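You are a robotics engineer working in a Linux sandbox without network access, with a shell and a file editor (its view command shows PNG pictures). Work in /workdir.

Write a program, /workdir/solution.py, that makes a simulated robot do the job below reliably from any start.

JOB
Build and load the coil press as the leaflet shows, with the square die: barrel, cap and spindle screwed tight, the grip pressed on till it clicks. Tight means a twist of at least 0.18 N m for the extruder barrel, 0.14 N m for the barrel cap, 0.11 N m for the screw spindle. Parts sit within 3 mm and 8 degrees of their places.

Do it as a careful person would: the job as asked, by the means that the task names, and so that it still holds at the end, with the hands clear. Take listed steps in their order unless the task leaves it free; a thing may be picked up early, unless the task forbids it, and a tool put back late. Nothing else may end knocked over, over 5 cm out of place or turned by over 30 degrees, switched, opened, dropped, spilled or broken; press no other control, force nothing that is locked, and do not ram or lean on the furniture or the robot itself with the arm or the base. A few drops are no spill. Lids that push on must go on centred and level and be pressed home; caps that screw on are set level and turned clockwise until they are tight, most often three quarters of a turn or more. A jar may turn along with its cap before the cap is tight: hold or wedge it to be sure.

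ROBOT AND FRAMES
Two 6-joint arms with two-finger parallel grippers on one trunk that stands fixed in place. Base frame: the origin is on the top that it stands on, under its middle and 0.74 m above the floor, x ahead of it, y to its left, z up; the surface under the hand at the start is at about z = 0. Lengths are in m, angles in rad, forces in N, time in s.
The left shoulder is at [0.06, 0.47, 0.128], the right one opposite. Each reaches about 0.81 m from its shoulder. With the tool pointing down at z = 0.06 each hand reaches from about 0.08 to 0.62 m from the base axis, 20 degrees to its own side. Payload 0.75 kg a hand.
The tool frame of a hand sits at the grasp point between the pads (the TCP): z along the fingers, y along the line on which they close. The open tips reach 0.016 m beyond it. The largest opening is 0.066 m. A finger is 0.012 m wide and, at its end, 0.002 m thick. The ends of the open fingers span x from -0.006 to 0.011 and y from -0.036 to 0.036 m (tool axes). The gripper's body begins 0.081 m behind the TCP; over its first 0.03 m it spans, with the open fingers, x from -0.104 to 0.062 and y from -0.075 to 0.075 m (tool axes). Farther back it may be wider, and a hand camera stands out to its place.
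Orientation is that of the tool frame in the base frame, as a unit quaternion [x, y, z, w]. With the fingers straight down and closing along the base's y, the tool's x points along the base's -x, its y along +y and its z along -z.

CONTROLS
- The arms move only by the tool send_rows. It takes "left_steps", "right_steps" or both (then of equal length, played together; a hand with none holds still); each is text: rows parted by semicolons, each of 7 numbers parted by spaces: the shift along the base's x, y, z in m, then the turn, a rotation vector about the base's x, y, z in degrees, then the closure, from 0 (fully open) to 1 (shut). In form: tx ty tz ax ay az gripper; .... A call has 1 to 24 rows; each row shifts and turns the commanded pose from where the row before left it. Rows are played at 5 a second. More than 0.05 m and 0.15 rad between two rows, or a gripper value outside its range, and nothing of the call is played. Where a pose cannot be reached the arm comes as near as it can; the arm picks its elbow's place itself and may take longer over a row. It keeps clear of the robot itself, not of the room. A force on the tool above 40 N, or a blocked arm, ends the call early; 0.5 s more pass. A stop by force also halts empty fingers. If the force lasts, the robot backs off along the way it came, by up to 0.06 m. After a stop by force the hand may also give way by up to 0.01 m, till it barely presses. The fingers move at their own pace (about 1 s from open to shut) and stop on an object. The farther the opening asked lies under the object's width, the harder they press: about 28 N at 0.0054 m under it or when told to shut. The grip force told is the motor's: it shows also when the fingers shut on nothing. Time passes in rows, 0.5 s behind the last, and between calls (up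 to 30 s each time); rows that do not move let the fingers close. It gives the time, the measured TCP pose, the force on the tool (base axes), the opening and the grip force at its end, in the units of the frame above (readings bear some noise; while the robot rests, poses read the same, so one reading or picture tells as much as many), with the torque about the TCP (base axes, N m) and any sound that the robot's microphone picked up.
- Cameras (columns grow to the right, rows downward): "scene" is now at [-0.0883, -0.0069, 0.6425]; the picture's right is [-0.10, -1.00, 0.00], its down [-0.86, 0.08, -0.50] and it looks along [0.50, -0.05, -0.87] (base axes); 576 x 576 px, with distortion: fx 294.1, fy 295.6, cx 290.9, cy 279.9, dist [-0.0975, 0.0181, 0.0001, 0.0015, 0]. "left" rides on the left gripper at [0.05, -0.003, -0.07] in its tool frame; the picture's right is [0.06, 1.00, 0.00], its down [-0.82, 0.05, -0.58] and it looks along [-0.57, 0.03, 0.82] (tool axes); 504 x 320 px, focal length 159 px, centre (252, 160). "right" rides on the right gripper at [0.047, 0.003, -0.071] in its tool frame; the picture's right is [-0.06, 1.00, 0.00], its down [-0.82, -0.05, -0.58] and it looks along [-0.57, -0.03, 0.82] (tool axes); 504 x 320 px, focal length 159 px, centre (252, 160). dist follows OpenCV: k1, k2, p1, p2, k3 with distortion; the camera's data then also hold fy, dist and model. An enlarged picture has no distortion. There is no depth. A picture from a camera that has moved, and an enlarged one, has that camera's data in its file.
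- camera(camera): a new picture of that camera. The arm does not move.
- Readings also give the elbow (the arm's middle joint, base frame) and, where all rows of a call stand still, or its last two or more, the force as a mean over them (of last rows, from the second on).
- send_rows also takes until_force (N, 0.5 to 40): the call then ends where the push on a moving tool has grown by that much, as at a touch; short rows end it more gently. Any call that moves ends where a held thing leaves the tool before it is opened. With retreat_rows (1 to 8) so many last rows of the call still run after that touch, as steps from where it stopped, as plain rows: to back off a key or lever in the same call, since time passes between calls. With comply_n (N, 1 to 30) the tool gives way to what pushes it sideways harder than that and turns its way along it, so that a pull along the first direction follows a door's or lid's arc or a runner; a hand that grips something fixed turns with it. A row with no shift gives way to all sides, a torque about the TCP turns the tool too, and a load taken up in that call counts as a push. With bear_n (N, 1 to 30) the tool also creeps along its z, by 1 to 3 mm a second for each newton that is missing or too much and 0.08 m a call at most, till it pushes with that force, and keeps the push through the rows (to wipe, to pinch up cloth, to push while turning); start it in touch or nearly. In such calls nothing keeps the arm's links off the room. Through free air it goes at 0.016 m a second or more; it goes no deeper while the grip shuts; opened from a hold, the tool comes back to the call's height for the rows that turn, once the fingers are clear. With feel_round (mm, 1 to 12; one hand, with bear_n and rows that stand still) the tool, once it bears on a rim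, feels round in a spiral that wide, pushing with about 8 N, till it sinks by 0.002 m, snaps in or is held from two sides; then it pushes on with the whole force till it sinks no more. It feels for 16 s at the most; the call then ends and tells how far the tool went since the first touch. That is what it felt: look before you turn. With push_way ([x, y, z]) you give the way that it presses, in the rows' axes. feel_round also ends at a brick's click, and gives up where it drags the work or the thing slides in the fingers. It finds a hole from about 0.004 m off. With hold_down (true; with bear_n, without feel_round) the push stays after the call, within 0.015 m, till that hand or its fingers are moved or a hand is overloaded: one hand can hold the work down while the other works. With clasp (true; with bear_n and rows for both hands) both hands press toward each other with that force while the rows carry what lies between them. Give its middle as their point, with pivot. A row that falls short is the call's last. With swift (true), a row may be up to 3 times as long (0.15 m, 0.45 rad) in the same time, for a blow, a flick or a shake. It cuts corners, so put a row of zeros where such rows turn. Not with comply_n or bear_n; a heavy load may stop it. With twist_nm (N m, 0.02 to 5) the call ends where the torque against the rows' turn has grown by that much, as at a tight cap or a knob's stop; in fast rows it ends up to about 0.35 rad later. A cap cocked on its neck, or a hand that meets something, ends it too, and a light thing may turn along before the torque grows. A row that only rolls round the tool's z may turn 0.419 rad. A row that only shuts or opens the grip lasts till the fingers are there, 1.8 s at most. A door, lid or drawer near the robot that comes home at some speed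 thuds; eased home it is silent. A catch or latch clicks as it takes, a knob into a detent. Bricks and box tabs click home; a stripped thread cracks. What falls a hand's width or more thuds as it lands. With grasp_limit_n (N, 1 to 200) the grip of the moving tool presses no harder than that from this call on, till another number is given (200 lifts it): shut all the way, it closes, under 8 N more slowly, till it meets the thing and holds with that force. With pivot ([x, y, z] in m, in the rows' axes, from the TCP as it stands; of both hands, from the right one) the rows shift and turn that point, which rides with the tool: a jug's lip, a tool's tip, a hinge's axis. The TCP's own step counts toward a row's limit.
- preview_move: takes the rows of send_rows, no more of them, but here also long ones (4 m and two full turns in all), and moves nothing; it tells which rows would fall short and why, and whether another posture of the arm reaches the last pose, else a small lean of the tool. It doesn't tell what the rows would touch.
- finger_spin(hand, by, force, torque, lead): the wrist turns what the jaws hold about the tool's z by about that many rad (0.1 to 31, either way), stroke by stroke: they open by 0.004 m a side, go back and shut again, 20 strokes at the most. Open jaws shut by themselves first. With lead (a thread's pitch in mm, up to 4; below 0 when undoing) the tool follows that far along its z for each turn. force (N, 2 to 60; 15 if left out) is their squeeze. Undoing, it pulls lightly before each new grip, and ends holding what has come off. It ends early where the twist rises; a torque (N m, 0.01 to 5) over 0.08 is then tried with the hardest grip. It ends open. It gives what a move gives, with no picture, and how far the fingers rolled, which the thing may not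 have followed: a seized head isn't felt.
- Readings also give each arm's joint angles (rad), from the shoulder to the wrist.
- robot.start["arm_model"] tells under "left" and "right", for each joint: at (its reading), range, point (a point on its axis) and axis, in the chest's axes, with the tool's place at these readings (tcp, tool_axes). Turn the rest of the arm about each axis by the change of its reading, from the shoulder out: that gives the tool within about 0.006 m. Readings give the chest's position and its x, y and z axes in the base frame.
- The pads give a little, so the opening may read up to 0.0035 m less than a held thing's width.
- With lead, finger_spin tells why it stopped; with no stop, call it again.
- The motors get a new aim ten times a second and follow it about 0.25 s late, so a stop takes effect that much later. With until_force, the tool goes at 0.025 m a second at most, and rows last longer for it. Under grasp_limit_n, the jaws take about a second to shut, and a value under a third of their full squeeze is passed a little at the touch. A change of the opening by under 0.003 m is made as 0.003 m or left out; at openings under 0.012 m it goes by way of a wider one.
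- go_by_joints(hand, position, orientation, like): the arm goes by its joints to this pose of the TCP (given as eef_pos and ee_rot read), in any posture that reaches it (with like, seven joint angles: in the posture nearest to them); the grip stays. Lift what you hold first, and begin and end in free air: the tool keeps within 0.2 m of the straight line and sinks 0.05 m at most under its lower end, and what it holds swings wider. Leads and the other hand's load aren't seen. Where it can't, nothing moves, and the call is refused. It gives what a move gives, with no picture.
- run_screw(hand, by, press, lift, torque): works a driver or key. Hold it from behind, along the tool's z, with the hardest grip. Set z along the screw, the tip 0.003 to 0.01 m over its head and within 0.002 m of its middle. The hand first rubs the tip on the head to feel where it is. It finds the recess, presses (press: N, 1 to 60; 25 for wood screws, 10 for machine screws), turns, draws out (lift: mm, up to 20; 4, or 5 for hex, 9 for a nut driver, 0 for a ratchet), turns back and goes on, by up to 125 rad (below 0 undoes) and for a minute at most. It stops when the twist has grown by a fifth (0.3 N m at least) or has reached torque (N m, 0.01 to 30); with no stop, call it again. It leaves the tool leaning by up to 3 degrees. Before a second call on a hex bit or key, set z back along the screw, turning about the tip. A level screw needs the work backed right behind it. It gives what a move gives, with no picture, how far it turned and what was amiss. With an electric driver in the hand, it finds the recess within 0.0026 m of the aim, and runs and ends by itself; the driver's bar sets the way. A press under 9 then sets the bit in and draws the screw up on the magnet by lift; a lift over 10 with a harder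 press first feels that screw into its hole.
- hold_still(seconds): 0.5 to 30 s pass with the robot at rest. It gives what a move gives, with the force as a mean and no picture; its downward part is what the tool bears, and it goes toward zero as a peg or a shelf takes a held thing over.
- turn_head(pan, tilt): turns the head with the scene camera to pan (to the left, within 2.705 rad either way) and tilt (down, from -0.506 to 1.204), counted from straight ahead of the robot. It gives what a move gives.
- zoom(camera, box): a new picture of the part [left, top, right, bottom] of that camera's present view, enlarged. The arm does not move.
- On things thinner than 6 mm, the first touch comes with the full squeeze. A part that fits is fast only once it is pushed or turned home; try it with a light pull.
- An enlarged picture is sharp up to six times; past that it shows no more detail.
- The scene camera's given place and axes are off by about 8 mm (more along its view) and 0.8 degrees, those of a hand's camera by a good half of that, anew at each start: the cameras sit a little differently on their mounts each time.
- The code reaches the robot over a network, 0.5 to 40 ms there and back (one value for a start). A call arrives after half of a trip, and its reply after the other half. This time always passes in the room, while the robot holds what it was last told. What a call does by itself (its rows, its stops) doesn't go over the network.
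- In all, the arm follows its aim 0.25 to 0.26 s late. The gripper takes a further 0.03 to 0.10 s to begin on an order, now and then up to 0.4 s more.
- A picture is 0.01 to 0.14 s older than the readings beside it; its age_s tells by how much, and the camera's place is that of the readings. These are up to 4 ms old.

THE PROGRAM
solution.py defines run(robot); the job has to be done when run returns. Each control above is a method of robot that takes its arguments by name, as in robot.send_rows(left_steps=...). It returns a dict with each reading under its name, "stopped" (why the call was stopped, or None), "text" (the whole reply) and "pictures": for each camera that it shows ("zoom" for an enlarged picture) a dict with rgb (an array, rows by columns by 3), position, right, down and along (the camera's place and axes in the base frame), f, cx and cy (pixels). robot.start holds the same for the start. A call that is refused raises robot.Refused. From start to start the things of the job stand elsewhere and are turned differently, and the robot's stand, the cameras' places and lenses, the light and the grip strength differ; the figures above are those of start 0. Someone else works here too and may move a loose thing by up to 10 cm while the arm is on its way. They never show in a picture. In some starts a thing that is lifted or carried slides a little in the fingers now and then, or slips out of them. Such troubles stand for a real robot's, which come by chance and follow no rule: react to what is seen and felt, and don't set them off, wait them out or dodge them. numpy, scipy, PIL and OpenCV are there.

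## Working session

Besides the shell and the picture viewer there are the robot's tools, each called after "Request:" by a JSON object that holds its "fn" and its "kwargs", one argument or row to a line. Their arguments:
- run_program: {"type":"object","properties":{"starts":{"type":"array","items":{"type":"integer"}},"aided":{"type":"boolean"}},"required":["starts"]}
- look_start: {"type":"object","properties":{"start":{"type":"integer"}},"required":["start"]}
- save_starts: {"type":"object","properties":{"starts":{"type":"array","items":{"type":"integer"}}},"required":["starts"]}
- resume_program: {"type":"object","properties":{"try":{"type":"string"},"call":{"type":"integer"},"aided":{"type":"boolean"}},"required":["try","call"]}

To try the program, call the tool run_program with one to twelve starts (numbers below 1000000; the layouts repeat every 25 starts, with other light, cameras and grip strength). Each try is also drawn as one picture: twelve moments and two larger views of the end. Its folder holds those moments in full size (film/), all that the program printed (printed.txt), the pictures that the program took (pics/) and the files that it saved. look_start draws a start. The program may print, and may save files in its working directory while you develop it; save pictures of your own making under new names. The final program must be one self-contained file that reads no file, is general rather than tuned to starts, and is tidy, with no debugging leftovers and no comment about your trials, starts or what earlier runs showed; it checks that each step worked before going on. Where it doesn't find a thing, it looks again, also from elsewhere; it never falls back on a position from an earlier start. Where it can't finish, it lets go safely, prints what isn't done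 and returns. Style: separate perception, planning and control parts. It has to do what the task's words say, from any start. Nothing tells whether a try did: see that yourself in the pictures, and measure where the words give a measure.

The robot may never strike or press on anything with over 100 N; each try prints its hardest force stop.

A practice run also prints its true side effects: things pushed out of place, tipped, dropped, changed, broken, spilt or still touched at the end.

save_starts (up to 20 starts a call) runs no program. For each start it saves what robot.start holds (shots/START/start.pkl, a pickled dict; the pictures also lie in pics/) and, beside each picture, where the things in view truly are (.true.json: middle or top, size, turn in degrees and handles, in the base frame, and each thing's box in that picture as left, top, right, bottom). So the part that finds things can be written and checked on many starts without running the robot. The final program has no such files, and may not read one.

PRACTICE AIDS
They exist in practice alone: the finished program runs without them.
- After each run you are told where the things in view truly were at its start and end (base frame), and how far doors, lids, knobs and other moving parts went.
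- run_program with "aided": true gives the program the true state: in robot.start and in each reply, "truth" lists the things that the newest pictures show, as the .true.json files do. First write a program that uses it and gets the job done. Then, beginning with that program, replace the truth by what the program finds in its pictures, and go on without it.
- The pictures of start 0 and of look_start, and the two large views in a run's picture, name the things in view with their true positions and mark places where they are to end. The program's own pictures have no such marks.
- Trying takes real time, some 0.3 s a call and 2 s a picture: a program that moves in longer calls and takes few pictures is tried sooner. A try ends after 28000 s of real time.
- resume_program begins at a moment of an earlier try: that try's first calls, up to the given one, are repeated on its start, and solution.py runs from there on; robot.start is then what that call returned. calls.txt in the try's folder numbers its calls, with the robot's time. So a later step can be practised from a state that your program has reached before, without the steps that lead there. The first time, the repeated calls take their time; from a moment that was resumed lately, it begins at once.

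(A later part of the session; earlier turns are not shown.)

```bash
cd /workdir && cat src/p5_job.py
```

```text
# ======================================================================================
# Handling
# ======================================================================================

AREA = (-0.045, -0.6), (0.78, 0.6)   # the part of the table that the arms work on


def in_area(point):
    return bool((point[:2] > AREA[0]).all() and (point[:2] < AREA[1]).all())


def leaning(pose, by, about, count=4):
    """The pose, and the pose tipped to several sides about a point."""
    return [pose] + [pose.turned(rot(by * heading(a)), about) for a in around(count)]


def matched(part, pose, seen):
    """A pose of a round part, moved onto a sighting of it without turning it about its axis."""
    seen = max(ends(part, seen), key=lambda end: end.axis @ pose.axis)
    axis = Z if seen.axis[2] > 0.994 else seen.axis
    middle = part.middle(pose)
    pose = pose.turned(turn_onto(pose.axis, axis), middle).shifted(part.middle(seen) - middle)
    if part is DIE:
        pose = pose @ Pose(rot_z(wrap((pose.inv @ seen).yaw, np.pi / 2)))
    return pose


def distinct(chain, tools, count):
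    """The first few of some tool poses that differ clearly from each other."""
    chosen = []
    for tool in tools:
        if len(chosen) < count and all(
                joint_span(chain.inverse(tool), chain.inverse(other)) > 0.5 for other in chosen):
            chosen.append(tool)
    return chosen


class Workshop:
    """Finds, takes and lays down things with either arm, and keeps track of them."""

    def __init__(self, robot):
        self.link = Link(robot)
        self.world = World()
        self.world.places[MAST] = Pose()
        self.arms = [Arm(self.link, "left"), Arm(self.link, "right")]
        self.scene = None
        self.cloths = None
        self.refuted = []       # parts, each with a point where a hand looked for it in vain
        self.last_seen = {}

    def planner(self, arm):
        return Planner(self.world, arm)

    def by_nearness(self, point):
        return sorted(self.arms, key=lambda arm: norm(arm.chain.shoulder - point))

    @property
    def builder(self):
        """The arm that reaches the press best."""
        return self.by_nearness(self.world.places[STAND].p)[0]

    def travel(self, arm, tool):
        if stopped := arm.travel(self.planner(arm).route(arm.chain.inverse(tool))):
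            raise Trouble(stopped)

    def park(self, arm):
        if not arm.parked:
            side = np.sign(arm.chain.shoulder[1])
            self.travel(arm, arm.chain.facing(arm.chain.shoulder + [0.24, 0.12 * side, 0.15]))
            arm.parked = True

    def go(self, arm, tool):
        """Bring the tool to a pose through free air, with the other arm out of the way."""
        self.park(self.arms[arm is self.arms[0]])
        arm.parked = False
        self.travel(arm, tool)

    def set_up(self, pan):
        """Find everything with the head turned so, and tie both arms to what it sees."""
        self.link("turn_head", pan=pan, tilt=1.05)
        self.scene = View(self.link("camera", camera="scene")["pictures"]["scene"])
        self.find_furniture()
        self.survey()
        for arm in self.by_nearness(self.world.places[STAND].p)[::-1]:
            self.calibrate(arm)

    def photograph(self):
        """Enlarged views of the whole table from the head, with the arms aside."""
        for arm in self.arms:
            self.park(arm)
        xs, ys = (np.linspace(a, b, 2 + int((b - a) / 0.44)) for a, b in zip(*AREA))
        tiles = [np.array([(x, y, 0) for x in xs[i:i + 2] for y in ys[j:j + 2]])
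                 for i in range(len(xs) - 1) for j in range(len(ys) - 1)]
        return [take_view(self.link, "scene", self.scene, tile, 0.012) for tile in tiles]

    def find_furniture(self):
        """Find the leaflet and the board, and correct the scene camera's pose by the board."""
        views = self.photograph()
        coarse, fine = overhead(views, *AREA, 0.003), overhead(views, *AREA)
        leaflet = find_leaflet(coarse)
        for table, face in product((coarse, fine), leaflet_faces(leaflet) if leaflet else ()):
            table.hide(face, 3)
        board = find_board(coarse, fine, [*np.mean(AREA, axis=0), 0])
        if board.score < 0.25:
            raise Trouble("the board is not in sight")
        level = Pose().turned(turn_onto(board.pose.axis, Z), self.scene.pose.p)
        level = level.shifted(-level(board.pose.p)[2] * Z)
        for view in [self.scene, *views]:
            view.pose = level @ view.pose
        self.world.places[BOARD] = level @ board.pose
        if leaflet:
            self.world.places[LEAFLET] = find_leaflet(overhead(views, *AREA, 0.003))

    def survey(self):
        """Find the press, the cloths and all loose parts from the head."""
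        world, table = self.world, overhead(self.photograph(), *AREA)
        self.hide_furniture(table)
        stand = find_stand(table, world.press(), world.floor)
        if stand.edges > 0.35 and norm(stand.pose.p - world.places.get(STAND, Pose()).p) > 0.015:
            world.move_press(Pose(rot_z(stand.pose.yaw), [*stand.pose.p[:2], BOARD.height]))
        if STAND not in world.places:
            raise Trouble("the stand is not in sight")
        for part in [STAND, *world.built]:
            table.hide_body(part.shape, world.places[part])
        cloths, corner = find_cloths(table), table.on_level((0, 0), 0)
        world.places.pop(self.cloths, None)
        self.cloths = Part("cloths", None, Heap(cloths[::4, ::4], 4 * table.pixel_size(corner)))
        world.places[self.cloths] = Pose(rot_z(np.pi), corner)
        table.hide_mask(cloths | find_floor(table))
        loose = [part for part in ORDER + BYSTANDERS if part not in world.built]
        for part, pose in find_parts(table, loose, world.floor, self.refuted).items():
            known = world.places.get(part)
            if not known or norm(part.middle(pose) - part.middle(known)) > 0.015:
                world.places[part] = pose

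    def hide_leaflet(self, view):
        if LEAFLET in self.world.places:
            for face in leaflet_faces(self.world.places[LEAFLET]):
                view.hide(face, 6)

    def hide_furniture(self, view):
        self.hide_leaflet(view)
        view.hide([0.056 * heading(a) + back * X for a in around(12) for back in (0, -0.15)])
        for arm in self.arms:
            view.hide([arm.chain.shoulder * [1, 1, 0] + radius * heading(a) + z * Z
                       for a in around(12) for z, radius in ((0, 0.12), (0.2, 0.07))])

    def search(self, part):
        """Look for a lost part: from the head, and then from the hands near where it last was."""
        world = self.world
        self.survey()
        if part in world.places and sum(other is part for other, _ in self.refuted) < 2:
            return
        last = self.last_seen.get(part, world.places[STAND].p)
        points = [np.array([x, y, 0]) for x in np.arange(0.03, 0.75, 0.17)
                  for y in np.arange(-0.425, 0.43, 0.17)]
        for point in sorted(points, key=lambda point: norm(point - last))[:12]:
            arm = self.by_nearness(point)[0]
            for tool in self.planner(arm).viewpoints(point, (0.2, 0.26))[:1]:
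                self.go(arm, tool)
                view = arm.look(point + 0.11 * np.array([X, -X, Y, -Y]))
                self.hide_leaflet(view)
                for other, pose in world.places.items():
                    if other is not part and other in [STAND, *ORDER, *BYSTANDERS]:
                        view.hide_body(other.shape, pose, 1)
                for seen in sorted(scan(view, part, world.floor), key=lambda seen: -seen.score):
                    if seen.sure and in_area(part.middle(seen.pose)):
                        world.places[part] = seen.pose
                        return
        if part not in world.places:
            raise Trouble(f"the {part.name} is nowhere to be seen")

    def sight(self, arm, part, guesses, radius, shape=None, doubt=FREE):
        """Look for a part, or another shape in its frame, near some guessed poses."""
        colour = None if shape else part.colour
        shape = shape or part.shape
        outline = shape.hull[:32 * len(shape.tubes)]
        view = arm.look(np.vstack([guess(outline) for guess in guesses]), radius + 0.005,
                        arm.part is not part)
        return locate(view, shape, colour, guesses, radius, doubt)

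    def calibrate(self, arm):
        """Find the arm's joint zero errors by the stand, or else by another upright part."""
        for part in (STAND, CAP, RING, DIE, PISTON):
            pose = self.world.places.get(part)
            if pose and pose.axis[2] > 0.99:
                choices = self.planner(arm).viewpoints(pose.at(part.height), (0.08, 0.13, 0.2))
                if len(choices) >= 20 and self.calibrate_by(arm, part, choices):
                    return
        raise Trouble(f"the {arm.hand} hand's views do not agree with each other")

    def calibrate_by(self, arm, part, choices):
        """Look at a landmark from very different postures; returns whether the views agree."""
        pose, top = self.world.places[part], Pose(p=0.9 * part.height * Z)
        height = self.world.floor(pose.p) + (RAILS[part].height if part in RAILS else 0) + top.p[2]
        place = surveyed = self.scene.on_level(self.scene.project(pose(top.p)), height)
        taken, sightings, misfit = [], [], np.inf
        while len(taken) < 12 and len(sightings) < 7:
            tool = choices[0] if not taken else max(choices, key=lambda tool: min(
                joint_span(arm.chain.inverse(tool), q) for q in taken) - arm.chain.strain(tool)
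                - 5 * norm(tool.p - place))
            choices.remove(tool)
            taken.append(arm.chain.inverse(tool))
            self.go(arm, tool)
            doubt = (0.07, 0.035, 0.02)[min(len(sightings), 2)]
            guess = Pose(rot_z(pose.yaw), place - top.p)
            seen = self.sight(arm, part, leaning(guess, 1.5 * doubt, place), doubt)
            if seen.edges > 0.55 and seen.colour > 0.3:
                sightings.append((arm.q - arm.offsets, arm.pose.inv @ seen.pose @ top))
                arm.offsets, place, misfit = fit_offsets(arm.chain, sightings, surveyed)
        agree = len(sightings) >= 4 and misfit < 2 and norm(surveyed - place) < 0.04
        if agree:
            arm.rebase(surveyed - place)
        else:
            arm.offsets = np.zeros(6)
        return agree

    def find(self, arm, part):
        """Look at a loose part and its neighbours from close by, from elsewhere if need be."""
        places = self.world.places
        middle = part.middle(places[part])
        self.last_seen.setdefault(part, middle)
        arm.open()
        for tool in distinct(arm.chain, self.planner(arm).viewpoints(middle), 2):
            self.go(arm, tool)
            seen = self.sight(arm, part, attitudes(part, middle), 0.03)
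            if seen.sure and in_area(part.middle(seen.pose)):
                pose = max(ends(part, seen.pose), key=lambda end: end.axis[2])
                places[part] = self.world.rested(part, matched(part, pose, pose), arm.eye, 0.002)
                self.last_seen[part] = part.middle(places[part])
                for other in self.world.neighbours(part):
                    seen = self.sight(arm, other, [places[other]], 0.012)
                    if seen.sure:
                        places[other] = seen.pose
                return
        del places[part]
        self.refuted.append((part, middle))
        raise Trouble(f"the {part.name} is not where it was seen")

    def pick(self, arm, part, carry):
        arm.open(approach_width(part))
        self.go(arm, (carry.source @ carry.grasp).shifted(HOVER * Z))
        seen = self.sight(arm, part, [carry.source], 0.01, part.shape)
        source = self.world.rested(part, matched(part, carry.source, seen.pose), arm.eye, 0.006)
        if not seen.sure or angle_between(source.axis, carry.source.axis) > 0.3:
            del self.world.places[part]
            raise Trouble(f"the {part.name} does not lie as it was seen")
        tool = source @ carry.grasp
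        arm.line(tool.shifted(0.003 * Z))
        arm.settle(tool, aside=0.0015, height=0.001 if part is RING else 0.0015, tilt=0.03)
        arm.shut(part.squeeze)
        if not -0.004 < arm.opening - part.width < max(0.1 * part.width, 0.002):
            self.let_go(arm, part)
            raise Trouble(f"the fingers missed the {part.name}")
        arm.part, arm.held = part, arm.pose.inv @ source
        del self.world.places[part]
        self.refuted = [pair for pair in self.refuted if pair[0] is not part]
        if part in RAILS:
            self.world.places.setdefault(RAILS[part], Pose(self.world.places[BOARD].R, source.at(-0.008)))
        arm.line(tool.shifted(HOVER * Z))
        self.check_load(arm)

    def check_load(self, arm):
        """Measure how the part sits in the fingers now: it may have slid or slipped out."""
        part, pose = arm.part, arm.load
        self.last_seen[part] = pose.p
        if arm.opening < part.width - 0.0045 and part is not SPINDLE or arm.opening < 0.002:
            arm.open()
            raise Trouble(f"the {part.name} slipped out of the fingers")
        seen = self.sight(arm, part, [pose], 0.004, part.shape)
        if seen.edges < (0.5 if part is SPINDLE else 0.6):
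            pivoted = [pose.turned(rot(angle * arm.pose.R[:, 1]), arm.pose(PINCH))
                       for angle in np.arange(-0.75, 0.76, 0.15)]
            other = self.sight(arm, part, pivoted, 0.015, part.shape)
            seen = other if other.score > seen.score + 0.06 else seen
        if seen.edges > 0.45:
            arm.held = arm.pose.inv @ seen.pose @ Pose(rot_z(
                0 if part is DIE else (seen.pose.inv @ pose).yaw))

    def let_go(self, arm, part):
        """Open the fingers and draw the hand up, clear of the part."""
        arm.open(min(part.width + 0.014, FULL_OPENING))
        arm.line(arm.pose.shifted(0.035 * Z - 0.01 * arm.pose.axis))

    def lay_down(self, arm, carry):
        part, tool = arm.part, carry.target @ carry.grasp
        self.go(arm, tool.shifted(HOVER * Z))
        self.check_load(arm)
        if self.planner(arm).has_room(part, (level := arm.carrying(carry.target, tool)).shifted(0.004 * Z)):
            tool = level
        above = (tool @ arm.held)(part.shape.hull)[:, 2].min() - self.world.floor(carry.target.p)
        arm.line(tool.shifted((0.006 - above) * Z))
        arm.line(tool.shifted((-0.002 - above) * Z), 0.002)
        self.world.places[part] = arm.load
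        self.let_go(arm, part)

    def put_aside(self, arm):
        """Lay what an arm holds on the board: ready for a new grasp, or else just as it is held."""
        carry = ferrying(self.world, arm.part, arm, self.builder)
        if carry.cost == np.inf:
            carry = self.planner(arm).unloading()
        self.lay_down(arm, carry)

    def take(self, part):
        """Take a loose part in a grasp that brings it to the press, or lay it where that can be done."""
        source = self.world.places[part]
        costs = {arm: self.planner(arm).delivery(part, source).cost for arm in self.arms}
        for arm in sorted(self.by_nearness(source.p), key=lambda arm: min(costs[arm], 2.1)):
            if not self.planner(arm).viewpoints(part.middle(source)):
                continue
            self.find(arm, part)
            direct = self.planner(arm).delivery(part, self.world.places[part])
            if direct.cost < 2.1:
                return self.pick(arm, part, direct)
            carry = ferrying(self.world, part, arm, self.builder)
            if direct.cost + 0.5 < carry.cost:
                return self.pick(arm, part, direct)
            if carry.cost < np.inf:
                self.pick(arm, part, carry)
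                return self.lay_down(arm, carry)
        self.cloths.shape.give += 0.008
        if self.cloths.shape.give > 0.025:
            self.refuted.append((part, part.middle(self.world.places.pop(part))))
        raise Trouble(f"no hand can take the {part.name} as it lies")

    def fetch(self, part):
        """Returns the arm that then holds the part, ready for the press."""
        for _ in range(4):
            for arm in self.arms:
                if arm.part is part:
                    return arm
            if part not in self.world.places:
                self.search(part)
            self.take(part)
        raise Trouble(f"no grasp of the {part.name} reaches the press")
```

```bash
cd /workdir && cat src/p6_build.py
```

```text
# ======================================================================================
# The job
# ======================================================================================

TRIMS = np.array([(0, 0), (2, 0), (-2, 0), (0, 1.3), (0, -1.3)]) / 1000    # ahead and aside


class Job:
    """Builds the press on its stand, one part after the other."""

    def __init__(self, shop):
        self.shop, self.world = shop, shop.world
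        self.surveyor = None    # the arm that measured the press last

    @property
    def stand(self):
        return self.world.places[STAND]

    def build(self):
        for part in ORDER:
            self.install(part)
            self.world.built.append(part)
            self.world.move_press(self.stand)
            print(f"The {part.name} is in place.")

    def install(self, part):
        """Bring a part to its seat, taking up the work again wherever a trouble has left it."""
        on_press = False
        for _ in range(10):
            try:
                pose = None
                if not on_press:
                    pose = self.deliver(self.shop.fetch(part), part)
                    on_press = True
                if self.complete(part, pose):
                    return
                on_press = False
            except Trouble as trouble:
                print(f"Trouble: {trouble}.")
                on_press = on_press or self.recover(part)
        raise Trouble(f"the {part.name} could not be built in")

    def recover(self, part):
        """After a trouble on the way; returns whether the part may have come down on the press."""
        for arm in self.shop.arms:
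            try:
                if arm.part:
                    self.shop.check_load(arm)
            except Trouble as trouble:
                print(f"Trouble: {trouble}.")
        lost = part not in self.world.places and not any(arm.part for arm in self.shop.arms)
        return lost and norm((self.shop.last_seen.get(part, Z) - self.stand.p)[:2]) < 0.04

    def measure_press(self, arm, level, radius):
        """Correct the press's place at a level over its foot; returns whether it was seen."""
        seen = self.shop.sight(arm, STAND, [self.stand], radius, self.world.press(), STANDING)
        if seen.edges > 0.45:
            self.world.move_press(Pose(self.stand.R, seen.pose.at(level) - level * Z))
            self.surveyor = arm
        return seen.edges > 0.45

    def find_press(self, arm, tool, level):
        """Measure the press afresh from near a tool pose, past what the hand holds."""
        vantages = self.shop.planner(arm).vantages(tool, self.world.press(), self.stand,
                                                   self.stand.at(level - 0.012)[2])
        for radius, vantage in zip((0.012, 0.03), vantages[::3]):
            self.shop.go(arm, vantage)
            if self.measure_press(arm, level, radius):
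                return
        self.shop.put_aside(arm)
        self.shop.survey()
        raise Trouble("the press was not where it had stood")

    def inspect(self, arm, part, guesses, radius, doubt=CLOSE):
        """A sighting of a part on the press, its pose given in the stand's frame."""
        height = self.stand.inv(guesses[0].p)[2]
        below = [(other.shape, other.seat - height) for other in [STAND, *self.world.built]]
        seen = self.shop.sight(arm, part, guesses, radius, stacked([(part.shape, 0)], below), doubt)
        pose = max(ends(part, seen.pose), key=lambda end: end.axis[2])
        return replace(seen, pose=self.stand.inv @ pose)

    def line_up(self, arm, part):
        """Hold the part just over the press; returns the tool pose at which it enters."""
        planner = self.shop.planner(arm)
        way = arm.held.inv
        cost, target = planner.setting(part, way, planner.entries(part, way), first_turn(part))
        if cost == np.inf:
            self.shop.put_aside(arm)
            raise Trouble(f"the {part.name} sat awry in the fingers")
        self.find_press(arm, target @ way, part.entry)
        target = Pose(target.R, self.stand.at(part.entry))
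        self.shop.go(arm, (target @ way).shifted(0.02 * Z))
        self.shop.check_load(arm)
        return arm.carrying(target, target @ way)

    def hook_on(self, arm, level, trim):
        """Hang the ring's far side over the boss, draw it taut, then lower the held side."""
        foot = level(arm.held.p)
        ahead = unit((level(PINCH) - foot) * [1, 1, 0])
        aside = np.cross(Z, ahead)

        def ring(tip, pull, rise):
            return level.turned(rot(tip * aside), foot).shifted(
                (pull + trim[1]) * ahead + 0.6 * trim[0] * aside + rise * Z)

        arm.line(ring(RING.tip, -0.0045, 0.012), 0.006)
        arm.settle(ring(RING.tip, -0.0045, 0.005), arm.held.p, 0.0008, 0.002, 0.03, tries=6)
        arm.line(ring(RING.tip, -0.0045, 0), 0.002, force=0 * Z)
        arm.line(ring(RING.tip, 0.005, 0), 0.002, force=0 * Z)
        arm.line(ring(RING.tip / 2, 0.004, -0.001), 0.003, force=0 * Z)
        last = ring(RING.tip / 4, 0.003, 0)     # the inner finger has to stay above the rim
        arm.line(last.shifted((foot[2] + 0.0005 - last(TIPS)[:, 2].min()) * Z), 0.002, force=0 * Z)

    def lead_in(self, arm, part, level, trim):
        """Dip the part's low edge in, slide it on until that touches, then set it level."""
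        foot, ahead = level(arm.held.p), heading(bearing(level))
        if arm.chain.strain(level.turned(rot(part.tip * np.cross(Z, ahead)), foot)) == np.inf:
            ahead = -ahead
        aside = np.cross(Z, ahead)
        shift, slide = trim[0] * ahead + trim[1] * aside, 0.0025 * abs(np.sign(part.tip)) * ahead
        tilted = level.turned(rot(part.tip * aside), foot).shifted(shift)
        over, push = tilted.shifted(0.01 * Z - slide), -2.5 * Z
        arm.line(over, 0.006)
        arm.settle(over, arm.held.p, 0.0008, 0.003, 0.03, tries=6)
        arm.line(tilted.shifted(-slide), 0.002, force=push)
        arm.line(tilted.shifted(-0.001 * Z + slide), 0.001, force=push)
        down = level.shifted(shift + 0.4 * slide - part.sink * Z)
        arm.line(down, 0.003, force=push / 2)
        if part.thread:
            arm.swing(down.shifted(-0.4 * slide), self.stand.p, -first_turn(part), force=push / 2)

    def deliver(self, arm, part):
        """Bring the held part into the press and let go; returns its pose in the stand's frame."""
        for trim in TRIMS:
            if part is RING:
                self.hook_on(arm, self.line_up(arm, part), trim)
            else:
                self.lead_in(arm, part, self.line_up(arm, part), trim)
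            seen = self.inspect(arm, part, [arm.load], 0.004)
            pose = seen.pose if seen.edges > 0.5 else self.stand.inv @ arm.load
            if is_hooked(pose) if part is RING else has_entered(part, pose):
                if part is GRIP and not any(arm.bear_down(force) for force in (20, 24, 28)):
                    break
                self.world.places[part] = self.stand @ pose
                self.shop.let_go(arm, part)
                return pose
            print(f"The {part.name} stayed on the rim.")
            if part.thread:
                arm.swing(arm.pose, self.stand.p, first_turn(part), force=Z)
            arm.line(arm.pose.shifted(0.025 * Z), 0.005)
            self.shop.check_load(arm)
        arm.line(arm.pose.shifted(0.03 * Z), 0.005)
        self.shop.put_aside(arm)
        raise Trouble(f"the {part.name} would not go in")

    def complete(self, part, delivered):
        """Tighten and check a part that was left on the press; false if it has to be taken anew.

        delivered is its pose when it was let go, if it was let go on purpose.
        """
        arm, pose = self.shop.builder, delivered
        arm.open()
        if not (delivered and part.thread and arm is self.surveyor):
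            pose = self.examine(arm, part, 0.4 if delivered else 0.55)
        if pose and part.thread and has_entered(part, pose):
            pose = self.screw(arm, part, pose.p[2])
        if pose and is_seated(part, pose) and (delivered or part is not GRIP):
            return True
        print(f"The {part.name} is not in its seat.")
        self.world.places.pop(part, None)
        if pose:
            self.world.places[part] = self.stand @ pose
        return False

    def examine(self, arm, part, enough):
        """The pose of a part in or on the press in the stand's frame, or None if it is not there.

        A sighting at its seat that scores enough ends the search.
        """
        planner, top = self.shop.planner(arm), self.stand.at(part.entry)
        if part in CHARGE:
            tools = planner.overviews(top)
        else:
            tools = planner.viewpoints(self.stand.at(part.seat + part.height / 2), (0.06, 0.1))
        heights = np.arange(part.seat, part.entry, 0.004) if part.thread or part is RING else [part.seat]
        for tool in distinct(arm.chain, tools, 2):
            self.shop.go(arm, tool)
            if arm is not self.surveyor:
                self.measure_press(arm, part.entry, 0.012)
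            within = self.inspect(arm, part, [Pose(self.stand.R, self.stand.at(height))
                                              for height in heights], 0.003)
            if within.score > enough:
                return within.pose
            upon = self.inspect(arm, part, attitudes(part, self.stand.at(part.entry + part.height / 3)), 0.015, FREE)
            seen = max(within, upon, key=lambda seen: seen.score)
            if seen.sure or seen is within and seen.score > 0.45:
                return seen.pose
        return None

    def screw(self, arm, part, height):
        """Turn a part down stroke by stroke until it is tight; returns its pose on the stand."""
        thread, squeeze, drags = part.thread, part.thread.squeeze, []
        self.world.places[part] = Pose(p=self.stand.at(height))
        lean, first, angle = self.shop.planner(arm).stroke(part, self.world.places[part])
        way, lead = grasp(part, first, lean), thread.pitch * angle / (2 * np.pi)
        self.shop.go(arm, way.shifted(self.stand.at(height + part.height - part.hold + 0.02)))
        arm.line(way.shifted(self.stand.at(height)))
        pose, idle = self.gauge(arm, part, height), 0
        while idle < 3 and len(drags) < 50:
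            height = pose.p[2]
            count = int(np.clip((height - part.seat) / lead, 2, 4))
            for done in range(count):
                start = way.shifted(self.stand.at(max(height - done * lead, part.seat)))
                drags.append(self.stroke(arm, part, start, angle, squeeze, 1.5 + 2 * idle))
            pose = self.gauge(arm, part, max(height - count * lead, part.seat))
            twist = max(drags[-3:]) - np.median(drags[:5])
            stalled = height - pose.p[2] < 0.3 * count * lead
            if is_seated(part, pose) and (twist > 1.25 * thread.tight or idle) and stalled:
                print(f"The {part.name} stopped turning under a twist of {twist:.2f} N m.")
                break
            squeeze *= 1.15 if stalled else 1
            idle = idle + 1 if stalled else 0
        else:
            print(f"The {part.name} sticks in its thread and is turned out again.")
            for height in np.arange(pose.p[2], part.entry - 0.005 + thread.pitch, lead):
                start = grasp(part, first - angle, lean).shifted(
                    self.stand.at(min(height, part.entry - 0.005)))
                self.stroke(arm, part, start, -angle, squeeze, 0)
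            pose = self.gauge(arm, part, part.entry - 0.005)
        self.shop.let_go(arm, part)
        return pose

    def stroke(self, arm, part, start, angle, squeeze, push):
        """Grip, turn clockwise, open and swing back; returns the torque against the turn."""
        def turned(share):
            return start.turned(rot_z(-share * angle), axis).shifted(-share * lead * Z)

        axis, lead, torques = self.stand.p, part.thread.pitch * angle / (2 * np.pi), []
        arm.settle(start, aside=0.002, height=0.0025, tilt=0.05, tries=3)
        arm.shut(squeeze)
        for done, share in ((0, 0.6), (0.6, 0.4)):
            arm.swing(turned(done), axis, -share * angle, share * lead, force=-push * Z)
            torques.append(arm.read("moment")[2])
        arm.open(min(part.width + 0.014, FULL_OPENING))
        arm.swing(turned(1), axis, angle)
        return float(np.mean(torques))

    def gauge(self, arm, part, height):
        """Measure a screwed part between the open fingers, and keep the press's place up to date."""
        seen = self.inspect(arm, part, [Pose(p=self.stand.at(height + more))
                                        for more in (0, 0.002, -0.002)], 0.004)
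        if seen.edges < 0.4:
            self.shop.let_go(arm, part)
            raise Trouble(f"the {part.name} is out of sight")
        drift = 0.6 * seen.pose.at(part.hold) * [1, 1, 0]
        self.world.move_press(self.stand @ Pose(p=drift))
        self.world.places[part] = Pose(p=self.stand.at(seen.pose.p[2]))
        return seen.pose.shifted(-drift)


def has_entered(part, pose):
    """Whether a part's whole foot, posed in the stand's frame, is past the rim that takes it."""
    radius = 0.005 if part in (SPINDLE, GRIP) else part.shape.bounds[1][0]
    highest = pose.p[2] + 0.5 * radius * np.sin(angle_between(pose.axis, Z))
    if part is DIE and abs(wrap(pose.yaw, np.pi / 2)) > np.radians(5):
        return False
    if part is DIE and norm(pose.p[:2]) < 0.001:    # centred, it drops in once it is let go
        highest -= 0.0015
    depth = 0.006 if part in CHARGE else 0.0005 if part is DIE else 0.0015
    return highest < part.entry - depth and norm(pose.p[:2]) < 0.008


def is_hooked(pose):
    """Whether the held ring, posed in the stand's frame, hangs round the boss with its far side."""
    lowest = pose.p[2] - 0.023 * np.sin(angle_between(pose.axis, Z))
    return lowest < RING.entry - 0.001 and norm(pose.p[:2]) < 0.003


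def is_seated(part, pose):
    """Whether a pose in the stand's frame is the part's place; the barrel pushes the ring home."""
    if part is RING:
        return pose.p[2] + 0.022 * np.sin(angle_between(pose.axis, Z)) < part.entry - 0.0015
    if part in (RED_PLUG, WHITE_PLUG):
        return pose.p[2] < part.entry - part.height
    square = part is not DIE or abs(wrap(pose.yaw, np.pi / 2)) < np.radians(8)
    return (square and abs(pose.p[2] - part.seat) < {DIE: 0.0017, GRIP: 0.01}.get(part, 0.0035)
            and norm(pose.p[:2]) < 0.005 and angle_between(pose.axis, Z) < np.radians(6))


def retreat(shop):
    """Put down whatever is still held and take both hands out of the way."""
    for step, arm in product((shop.put_aside, shop.park), shop.arms):
        try:
            if arm.part or step == shop.park:
                step(arm)
        except Trouble as trouble:
            print(f"Trouble: {trouble}.")


def run(robot):
    shop = Workshop(robot)
    try:
        for pan in (0, 0.15, -0.15):
            try:
                shop.set_up(pan)
                break
            except Trouble as trouble:
                print(f"Trouble: {trouble}.")
        else:
            raise Trouble("the work place could not be made out")
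        Job(shop).build()
        print("The coil press is built and loaded.")
    except Trouble as trouble:
        missing = ", ".join(part.name for part in ORDER if part not in shop.world.built)
        print(f"Stopped: {trouble}. Not built in: {missing}.")
    retreat(shop)
```

```bash
cd /workdir && cat src/p4_control.py; cat mk.sh tr.sh; cat src/dw.py
```

```text
# ======================================================================================
# Control
# ======================================================================================

FULL_OPENING = 0.066
STIFFNESS = np.array([43, 140, 200, 78, 37, 10.4])      # of the joints, N m per rad


class Link:
    """Passes calls to the robot and keeps the newest readings."""

    def __init__(self, robot):
        self.robot, self.now = robot, robot.start

    def __call__(self, control, **arguments):
        try:
            reply = getattr(self.robot, control)(**arguments)
        except self.robot.Refused as refusal:
            raise Trouble(f"the robot refused: {refusal}") from refusal
        if "left_eef_pos" in reply:
            self.now = reply
        return reply


class Arm:
    """One arm with its camera. Its poses are corrected for the joints' zero errors."""

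    def __init__(self, link, hand):
        self.link, self.hand = link, hand
        self.chain = Chain(link.now, hand)
        self.offsets = np.zeros(6)      # true joint angles minus their readings
        self.shift = np.zeros(3)        # from the frame of its readings to the working frame
        self.slack = np.zeros(6)        # where each command stands in its dead band
        self.closure = 0.0
        self.parked = False
        self.lens = link.now["pictures"][hand]
        given = self.read_pose.inv @ camera_pose(self.lens)
        self.mount, self.mount_fit = find_mount(View(self.lens, given), self.opening)
        self.part, self.held = None, None       # what it holds, and where in the tool frame

    def read(self, name):
        return self.link.now[f"{self.hand}_{name}"]

    @property
    def read_pose(self):
        return Pose(Rotation.from_quat(self.read("ee_rot")).as_matrix(), self.read("eef_pos"))

    @property
    def q(self):
        return self.chain.inverse(self.read_pose.shifted(self.shift)) + self.offsets

    @property
    def pose(self):
        return self.chain.forward(self.q)

    @property
    def eye(self):
        return self.pose(self.mount.p)

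    @property
    def opening(self):
        return self.read("opening")

    @property
    def load(self):
        """The pose of what it holds."""
        return self.pose @ self.held

    def rebase(self, shift):
        self.shift = self.shift + shift
        self.chain.shoulder = self.chain.shoulder + shift

    def spheres(self):
        load = self.held(self.part.shape.hull) if self.part else ()
        return hand_spheres(self.opening, load)

    def carrying(self, target, tool):
        """The tool pose nearest to a given one that puts the load's foot and axis on a target."""
        load = tool @ self.held
        R = turn_onto(load.axis, target.axis)
        if self.part is DIE:
            R = rot_z(wrap(target.yaw - Pose(R @ load.R).yaw, np.pi / 2)) @ R
        return tool.turned(R, load.p).shifted(target.p - load.p)

    def send(self, steps, **options):
        """Play rows of shift and turn; returns why they were stopped, if they were."""
        for first in range(0, len(steps), 24):
            rows = [" ".join(f"{v:.6f}" for v in (*step[:3], *np.degrees(step[3:]), self.closure))
                    for step in steps[first:first + 24]]
            reply = self.link("send_rows", **{f"{self.hand}_steps": ";".join(rows)}, **options)
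            if reply["stopped"]:
                self.relax()
                return reply["stopped"]
        return None

    def relax(self):
        """Note that the robot has put the command onto the measured pose."""
        droop, play = self.chain.dead_band(self.q)
        self.slack = np.clip(-droop, -play, play)

    def follow(self, path, force=None, rest=1, **options):
        """Go through joint postures, one a row, taking up the dead bands on the way.

        With a force, the tool is taken to be in touch, and bears on the work that hard.
        """
        start = last = self.q
        droop, play = self.chain.dead_band(start)
        aims, side = [start + droop + self.slack], np.clip(self.slack / play, -1, 1)
        for q in path:
            droop, play = self.chain.dead_band(q)
            moving = np.abs(q - last) > 0.25 * np.sqrt(play * 0.002)
            side, last = np.where(moving, np.sign(q - last), side), np.where(moving, q, last)
            bend = 0 if force is None else force @ self.chain.jacobian(q, PINCH)[:3] / STIFFNESS
            aims.append(last + droop + side * play + bend)
        poses = [self.chain.forward(aim - self.offsets) for aim in aims]
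        steps = []
        for a, b in zip(poses, poses[1:]):
            step = np.r_[b.p - a.p, rotvec(b.R @ a.R.T)]
            count = 1 + int(max(norm(step[:3]) / 0.048, norm(step[3:]) / 0.145))
            steps += [step / count] * count
        stopped = self.send(steps + [np.zeros(6)] * rest, **options)
        if not stopped:
            self.slack = aims[-1] - droop - self.q
        if not stopped and force is None:
            moved = (np.abs(self.q - start) > 0.004) & (np.abs(side) == 1)
            self.slack = np.where(moved, side * play, np.clip(self.slack, -play, play))
        return stopped

    def line(self, goal, step=0.012, **options):
        """Go straight to a pose, by about step a row."""
        start = self.pose
        span = max(norm(goal.p - start.p), 0.15 * norm(rotvec(goal.R @ start.R.T)))
        count = 1 + int(span / step)
        path = [self.chain.inverse(start.toward(goal, (i + 1) / count)) for i in range(count)]
        return self.follow(path, **options)

    def swing(self, start, centre, angle, sink=0.0, **options):
        """Turn from a pose about the vertical through a point, sinking by so much."""
        shares = np.linspace(0, 1, 2 + int(abs(angle) / 0.125))[1:]
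        poses = [start.turned(rot_z(s * angle), centre).shifted(-s * sink * Z) for s in shares]
        return self.follow([self.chain.inverse(pose) for pose in poses], **options)

    def settle(self, goal, point=PINCH, aside=0.0005, height=0.0015, tilt=0.02, tries=8):
        """Correct until a point of the tool frame is in its place within these tolerances.

        Joints that would have to cross their dead band first are spared where others will do.
        """
        weights, stalled = 1 / np.array([aside, aside, height, tilt, tilt, tilt]), []
        for _ in range(tries):
            q, pose, play = self.q, self.pose, self.chain.dead_band(self.q)[1]
            miss = weights * np.r_[goal(point) - pose(point), rotvec(goal.R @ pose.R.T)]
            slopes = weights[:, None] * self.chain.jacobian(q, point)

            def correction(free):
                used = slopes * free
                damping = np.diag(0.02 * (slopes ** 2).sum(0))
                step = np.linalg.solve(used.T @ used + damping, used.T @ miss)
                doubt = 0.12 * (np.abs(np.sign(step) * play - self.slack) + np.abs(step) + play / 4)
                return norm(np.r_[slopes @ step - miss, (slopes * doubt * free).ravel()]), step

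            _, step = min(map(correction, product((0, 1), repeat=6)), key=lambda c: c[0])
            if norm(miss) < 1 or not step.any() or self.follow([q + step]):
                break
            if norm(slopes @ (self.q - q)) > 0.25 * norm(slopes @ step):
                stalled = []
            elif np.abs(sum(stalled := [*stalled, step])).max() > 0.012:    # something is in the way
                self.slack = self.slack + sum(stalled)
                break

    def travel(self, postures):
        """Go by the joints through some postures, easing in and out."""
        corners = np.array([self.q, *postures])
        marks = np.r_[0, np.cumsum([joint_span(a, b) + 1e-9 for a, b in zip(corners, corners[1:])])]
        share = np.linspace(0, 1, 3 + int(marks[-1] / 0.08))[1:]
        along = marks[-1] * (share - 0.12 * np.sin(2 * np.pi * share))
        return self.follow(np.column_stack([np.interp(along, marks, q) for q in corners.T]))

    def open(self, width=FULL_OPENING):
        gripping = self.closure == 1
        self.closure = float(np.clip(1 - width / FULL_OPENING, 0, 1))
        self.send([np.zeros(6)])
        if gripping:
            self.relax()
        self.part = self.held = None

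    def shut(self, squeeze):
        self.closure = 1.0
        self.send([np.zeros(6)], grasp_limit_n=squeeze)

    def bear_down(self, force):
        """Press straight down for a moment; returns whether something was heard to click."""
        self.send([np.zeros(6)] * 8, bear_n=force, push_way=[0, 0, -1])
        self.relax()
        return any(sound in self.link.now["text"] for sound in ("snap", "click"))

    def outlook(self, tool):
        """The geometry of the hand's whole view at a tool pose."""
        return View(self.lens, tool @ self.mount)

    def mask(self, view, tool, load=True):
        """Hide the fingers in a view, and what they hold."""
        for side in (1, -1):
            view.hide(tool(finger_points(self.opening, side)), 2)
        if load and self.part:
            view.hide_body(self.part.shape, tool @ self.held)
        return view

    def look(self, points=None, margin=0.0, load=True):
        """A new view from the hand, enlarged on some points."""
        view = take_view(self.link, self.hand, self.outlook(self.pose), points, margin)
        return self.mask(view, self.pose, load)


def take_view(link, camera, whole, points, margin):
    """A new picture of a camera whose whole view is given, enlarged to show some points."""
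    share, centre = 1.0, whole.size / 2
    if points is not None:
        pixels = whole.project(points)
        extent = np.ptp(pixels, axis=0) + 2 * margin / max(whole.pixel_size(points.mean(0)), 1e-4)
        share = np.clip((extent / whole.size).max(), 1 / 5.5, 1)
        centre = (pixels.min(0) + pixels.max(0)) / 2
    half = whole.size * share / 2
    centre = np.clip(centre, half, whole.size - half)
    box = [float(v) for v in (*(centre - half), *(centre + half))]
    return View(link("zoom", camera=camera, box=box)["pictures"]["zoom"], whole.pose)
#!/bin/bash
# mk.sh            -> dev wrapper for a full run;  mk.sh RUN TAG [upto] -> resume wrapper
cd /workdir; python build.py
if [ -z "$1" ]; then
printf "import sys; sys.path.insert(0,'/workdir/src')\nimport dw\ndef run(robot): dw.full(robot)\n" > solution.py
else
d=$(ls -d /workdir/runs/$1* | head -1)
printf "import sys; sys.path.insert(0,'/workdir/src')\nimport dw\ndef run(robot): dw.resume(robot,'$d/ck_$2.pkl',${3:-9})\n" > solution.py
basename $d; grep "checkpoint $2 " $d/trace.txt
fi
#!/bin/bash
# tr.sh RUNPREFIX from to [grep -v pattern]
d=$(ls -d /workdir/runs/$1* | head -1)
awk -F'[# ]' -v a=$2 -v b=$3 '$2>=a && $2<=b' $d/trace.txt | grep -v -E "${4:-zzzz}" | sed -E 's/ t[0-9]+ / /; s/ [0-9.]+s mid-stand/ m/; s/TRUE mid-stand/T/; s/-0\.00/0/g; s/0\.00/0/g; s/1\.00/1/g' | cut -c1-175
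"""Practice wrapper round prog: traces to a file, crops, checkpoints."""
from dv import *
import prog, copyreg, traceback, builtins
S=type('S',(),dict(n=0,crops=0,shop=None,truth={},wall={},t=0.,t0=time.time(),f=None,log=[]))
def say(*a):
    if S.f is None: S.f=open('trace.txt','a',buffering=1)
    builtins.print('#%d t%.0f'%(S.n,S.t),*a,file=S.f)
def pr(*a):
    say('>>',*a); builtins.print('#%d'%S.n,*a)
prog.print=pr
def tdict(r):
    t=r.get('truth')
    if t is None: return {}
    return {x['name']:x for x in (t['things'] if isinstance(t,dict) else t)}
_call=Link.__call__
def call(s,control,**k):
    w=time.time()
    try: r=_call(s,control,**k)
    finally: S.n+=1
    S.wall[control]=S.wall.get(control,np.zeros(3))+[1,time.time()-w,sum(v.count(';')+1 for a,v in k.items() if 'steps' in a)]
    S.t=r.get('t',S.t); S.truth.update(tdict(r)); S.fresh=tdict(r)
    S.log.append((control,k,{a:b for a,b in r.items() if a not in('pictures','truth')}))
    if r.get('stopped'): say('STOP',r['stopped'][:160])
    if control=='send_rows':
        h=[l for l in r['text'].split('\n') if 'heard' in l or 'short' in l]
        if h: say('TEXT',h)
    return r
Link.__call__=call
STATIC={**{p.name:p for p in vars(prog).values() if isinstance(p,Part)},**{'rails '+k.name:p for k,p in RAILS.items()}}
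def getpart(n): return STATIC[n]
def mkpart(d): return Part(**d)
def redpart(p):
    for k,v in STATIC.items():
        if v is p: return getpart,(k,)
    return mkpart,(dict(vars(p)),)
copyreg.pickle(Part,redpart)
def save(w,tag):
    r=w.link.robot; w.link.robot=None; w.calls=S.n
    pickle.dump(w,open('ck_%s.pkl'%tag,'wb')); w.link.robot=r; say('checkpoint',tag,'call',S.n)
def fix(w):
    h=w.cloths.shape; h.bounds[1][2]=.065; h.give=getattr(h,'give',.004)
def load(robot,path):
    w=pickle.load(open(path,'rb')); w.link.robot=robot; S.n=w.calls; S.shop=w; fix(w); return w
def trace(cls,name,f,before=None):
    o=getattr(cls,name)
    def g(s,*a,**k):
        if before: before(s,*a,**k)
        t=time.process_time(); r=o(s,*a,**k)
        if f: f(s,r,time.process_time()-t,*a,**k)
        return r
    setattr(cls,name,g)
def mm(p): return '[%s]'%' '.join('%.1f'%(1000*v) for v in p)
def pp(P): return mm(P.p)+'(%.2f %.2f %.2f)'%tuple(P.axis)
def tr(name):
    t=getattr(S,'fresh',{}).get(name)
    if not t: return ''
    s=S.truth.get('extruder stand'); 
    rel=np.array(t['centre'])-[*s['centre'][:2],s['foot_top_z'][0]] if s and 'foot_top_z' in s else np.array(t['centre'])
    return 'TRUE mid-stand %s y%.0f t%.0f'%(mm(rel),t['yaw'],t['tilt'])
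def keep(im,txt):
    os.makedirs('c',exist_ok=True)
    if im.shape[1]<504: im=cv2.copyMakeBorder(im,0,0,0,504-im.shape[1],0)
    cv2.putText(im,'%d #%d %s'%(S.crops,S.n,txt),(3,13),0,0.45,(0,255,255),1,cv2.LINE_AA); cv2.imwrite('c/%03d.jpg'%S.crops,im); S.crops+=1
_look=Arm.look
def look(s,*a,**k):
    S.view=_look(s,*a,**k); return S.view
Arm.look=look
def on_sight(s,r,t,arm,part,guesses,radius,shape=None,doubt=None):
    v=S.view; shape=shape or part.shape
    os.makedirs('v',exist_ok=True)
    pickle.dump(dict(jpg=cv2.imencode('.png',v.rgb)[1],f=v.f,centre=v.centre,pose=v.pose,free=np.packbits(v.free),part=part,guesses=guesses,radius=radius,shape=shape,doubt=doubt,result=r),open('v/%03d.pkl'%S.crops,'wb'))
    st=s.world.places[STAND]
    say(' c%d'%S.crops,arm.hand[0],part.name[-12:],pp(r.pose),'e%.2f c%.2f s%.2f'%(r.edges,r.colour,r.score),'d',mm(part.middle(r.pose)-part.middle(guesses[0])),'%.1fs'%t,
        *(('mid-stand',mm(part.middle(r.pose)-st.p),tr(part.name)) if tr(part.name) else ()))
    keep(draw(v,shape,r.pose,k=320/v.rgb.shape[0]),'%s e%.2f c%.2f s%.2f'%(part.name,r.edges,r.colour,r.score))
trace(Workshop,'sight',on_sight)
def on_survey(s,r,t):
    for p,P in s.world.places.items():
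        if p.name not in('cloths','camera mast','rails'): say('  place',p.name,pp(P),'yaw %.0f'%np.degrees(P.yaw))
    say('survey %.1fs'%t); v=S.table; im=v.rgb[:,:,::-1].copy(); im[v.free==0]=im[v.free==0]*.7
    for p,P in s.world.places.items():
        if p in ORDER+BYSTANDERS+[STAND,BOARD]: draw(v,p.shape,P,im,1)
    cv2.imwrite('survey%d.jpg'%S.n,im)
trace(Workshop,'survey',on_survey)
_over=prog.overhead
def over(*a,**k):
    S.table=_over(*a,**k); return S.table
prog.overhead=over
trace(Workshop,'calibrate',lambda s,r,t,arm: say('calibrated',arm.hand,np.degrees(arm.offsets),mm(arm.shift)))
trace(Workshop,'pick',lambda s,r,t,arm,part,c: say('picked held',pp(arm.held),'op',arm.opening),
      lambda s,arm,part,c: say('PICK',arm.hand[0],part.name,'cost %.1f lean %.0f tool'%(c.cost,np.degrees(np.arcsin(-c.grasp.R[2,0]))),np.round((c.source@c.grasp).axis,2),'->',pp(c.target)))
trace(Workshop,'check_load',lambda s,r,t,arm: say('held',pp(arm.held),'op',arm.opening))
trace(Workshop,'lay_down',None,lambda s,arm,c: say('LAY',arm.hand[0],arm.part.name,pp(c.target)))
trace(Workshop,'search',None,lambda s,part: say('SEARCH',part.name))
trace(Workshop,'set_up',lambda s,r,t,pan: save(s,'setup'))
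trace(Arm,'shut',lambda s,r,t,n: say('shut',n,'op %.1f F %.0f'%(s.opening*1000,s.read('finger_force'))) if not S.quiet else 0)
S.quiet=False
def on_follow(s,r,t,path,*a,**k):
    if S.lead and s.part:
        st=S.shop.world.places[STAND]; say('    foot',mm(s.load.p-st.p),'aim',mm((s.chain.forward(path[-1])@s.held).p-st.p),'tilt %.2f'%angle_between(s.load.axis,Z),'F',np.round(s.read('wrist_force')).astype(int))
S.lead=False
trace(Arm,'follow',on_follow)
def on_lead(s,r,t,arm,part,level,trim): say('led in',mm(arm.load.p-s.stand.p),'tilt %.2f'%angle_between(arm.load.axis,Z),'F',np.round(arm.read('wrist_force')),'op %.1f'%(arm.opening*1000))
trace(Job,'lead_in',on_lead,lambda s,arm,part,level,trim: say('LEAD',arm.hand[0],part.name,'lean %.0f'%np.degrees(angle_between(level.axis,-Z)),'stretch %.2f'%arm.chain.stretch(level),mm(trim)))
trace(Job,'lead_in',lambda *a: setattr(S,'lead',False),lambda *a: setattr(S,'lead',True))
trace(Job,'hook_on',lambda s,r,t,arm,level,trim: on_lead(s,r,t,arm,RING,level,trim),lambda s,arm,level,trim: say('HOOK',arm.hand[0],'lean %.0f'%np.degrees(angle_between(level.axis,-Z)),'ahead',np.round(unit((level(PINCH)-level(arm.held.p))*[1,1,0]),2),mm(trim)))
trace(Job,'hook_on',lambda *a: setattr(S,'lead',False),lambda *a: setattr(S,'lead',True))
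trace(Workshop,'calibrate_by',lambda s,r,t,arm,part,ch: say('by',part.name,r))
trace(Job,'inspect',lambda s,r,t,arm,part,*a,**k: say('  on press',pp(r.pose),'yaw %.0f'%np.degrees(r.pose.yaw)))
def b_stroke(*a): S.quiet=True
def on_stroke(s,r,t,arm,part,start,angle,squeeze,push):
    S.quiet=False; L=[x[2] for x in S.log[-4:-2]]
    say('stroke %.0f deg N%.0f Mz'%(np.degrees(angle),squeeze),*['%.2f'%x[arm.hand+'_moment'][2] for x in L],'op %.1f F%.0f'%(L[0][arm.hand+'_opening']*1000,L[0][arm.hand+'_finger_force']))
trace(Job,'stroke',on_stroke,b_stroke)
trace(Job,'install',None,lambda s,part: (save(s.shop,str(ORDER.index(part))),say('=====',part.name,'wall %.0f'%(time.time()-S.t0))))
trace(Planner,'delivery',lambda s,r,t,part,src: say('  delivery',s.arm.hand[0],'cost %.1f %.1fs'%(r.cost,t)) if not S.quiet else 0)
_f=prog.ferrying
def ferry2(*a):
    t=time.process_time(); S.quiet=True; r=_f(*a); S.quiet=False; say('  ferry',a[2].hand,'%.1f s cost %.1f'%(time.process_time()-t,r.cost)); return r
prog.ferrying=ferry2
trace(Workshop,'__init__',lambda s,r,t,robot: setattr(S,'shop',s))
def guarded(f):
    try: f()
    except Exception:
        say(traceback.format_exc()); builtins.print(traceback.format_exc()[-900:])
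    finally:
        say('end wall %.0f cpu %.0f'%(time.time()-S.t0,time.process_time()),S.wall); pickle.dump(({},S.log),open('log.pkl','wb'))
def full(robot): guarded(lambda: prog.run(robot))
def resume(robot,path,upto=9):
    def go():
        w=load(robot,path); keep_all=list(ORDER); job=Job(w)
        try:
            for part in ORDER[len(w.world.built):upto]:
                job.install(part); w.world.built.append(part); w.world.move_press(job.stand); pr('The',part.name,'is in place.')
        except Trouble as e: pr('Stopped',e)
        save(w,'end')
        if upto==9: retreat(w)
    guarded(go)
```

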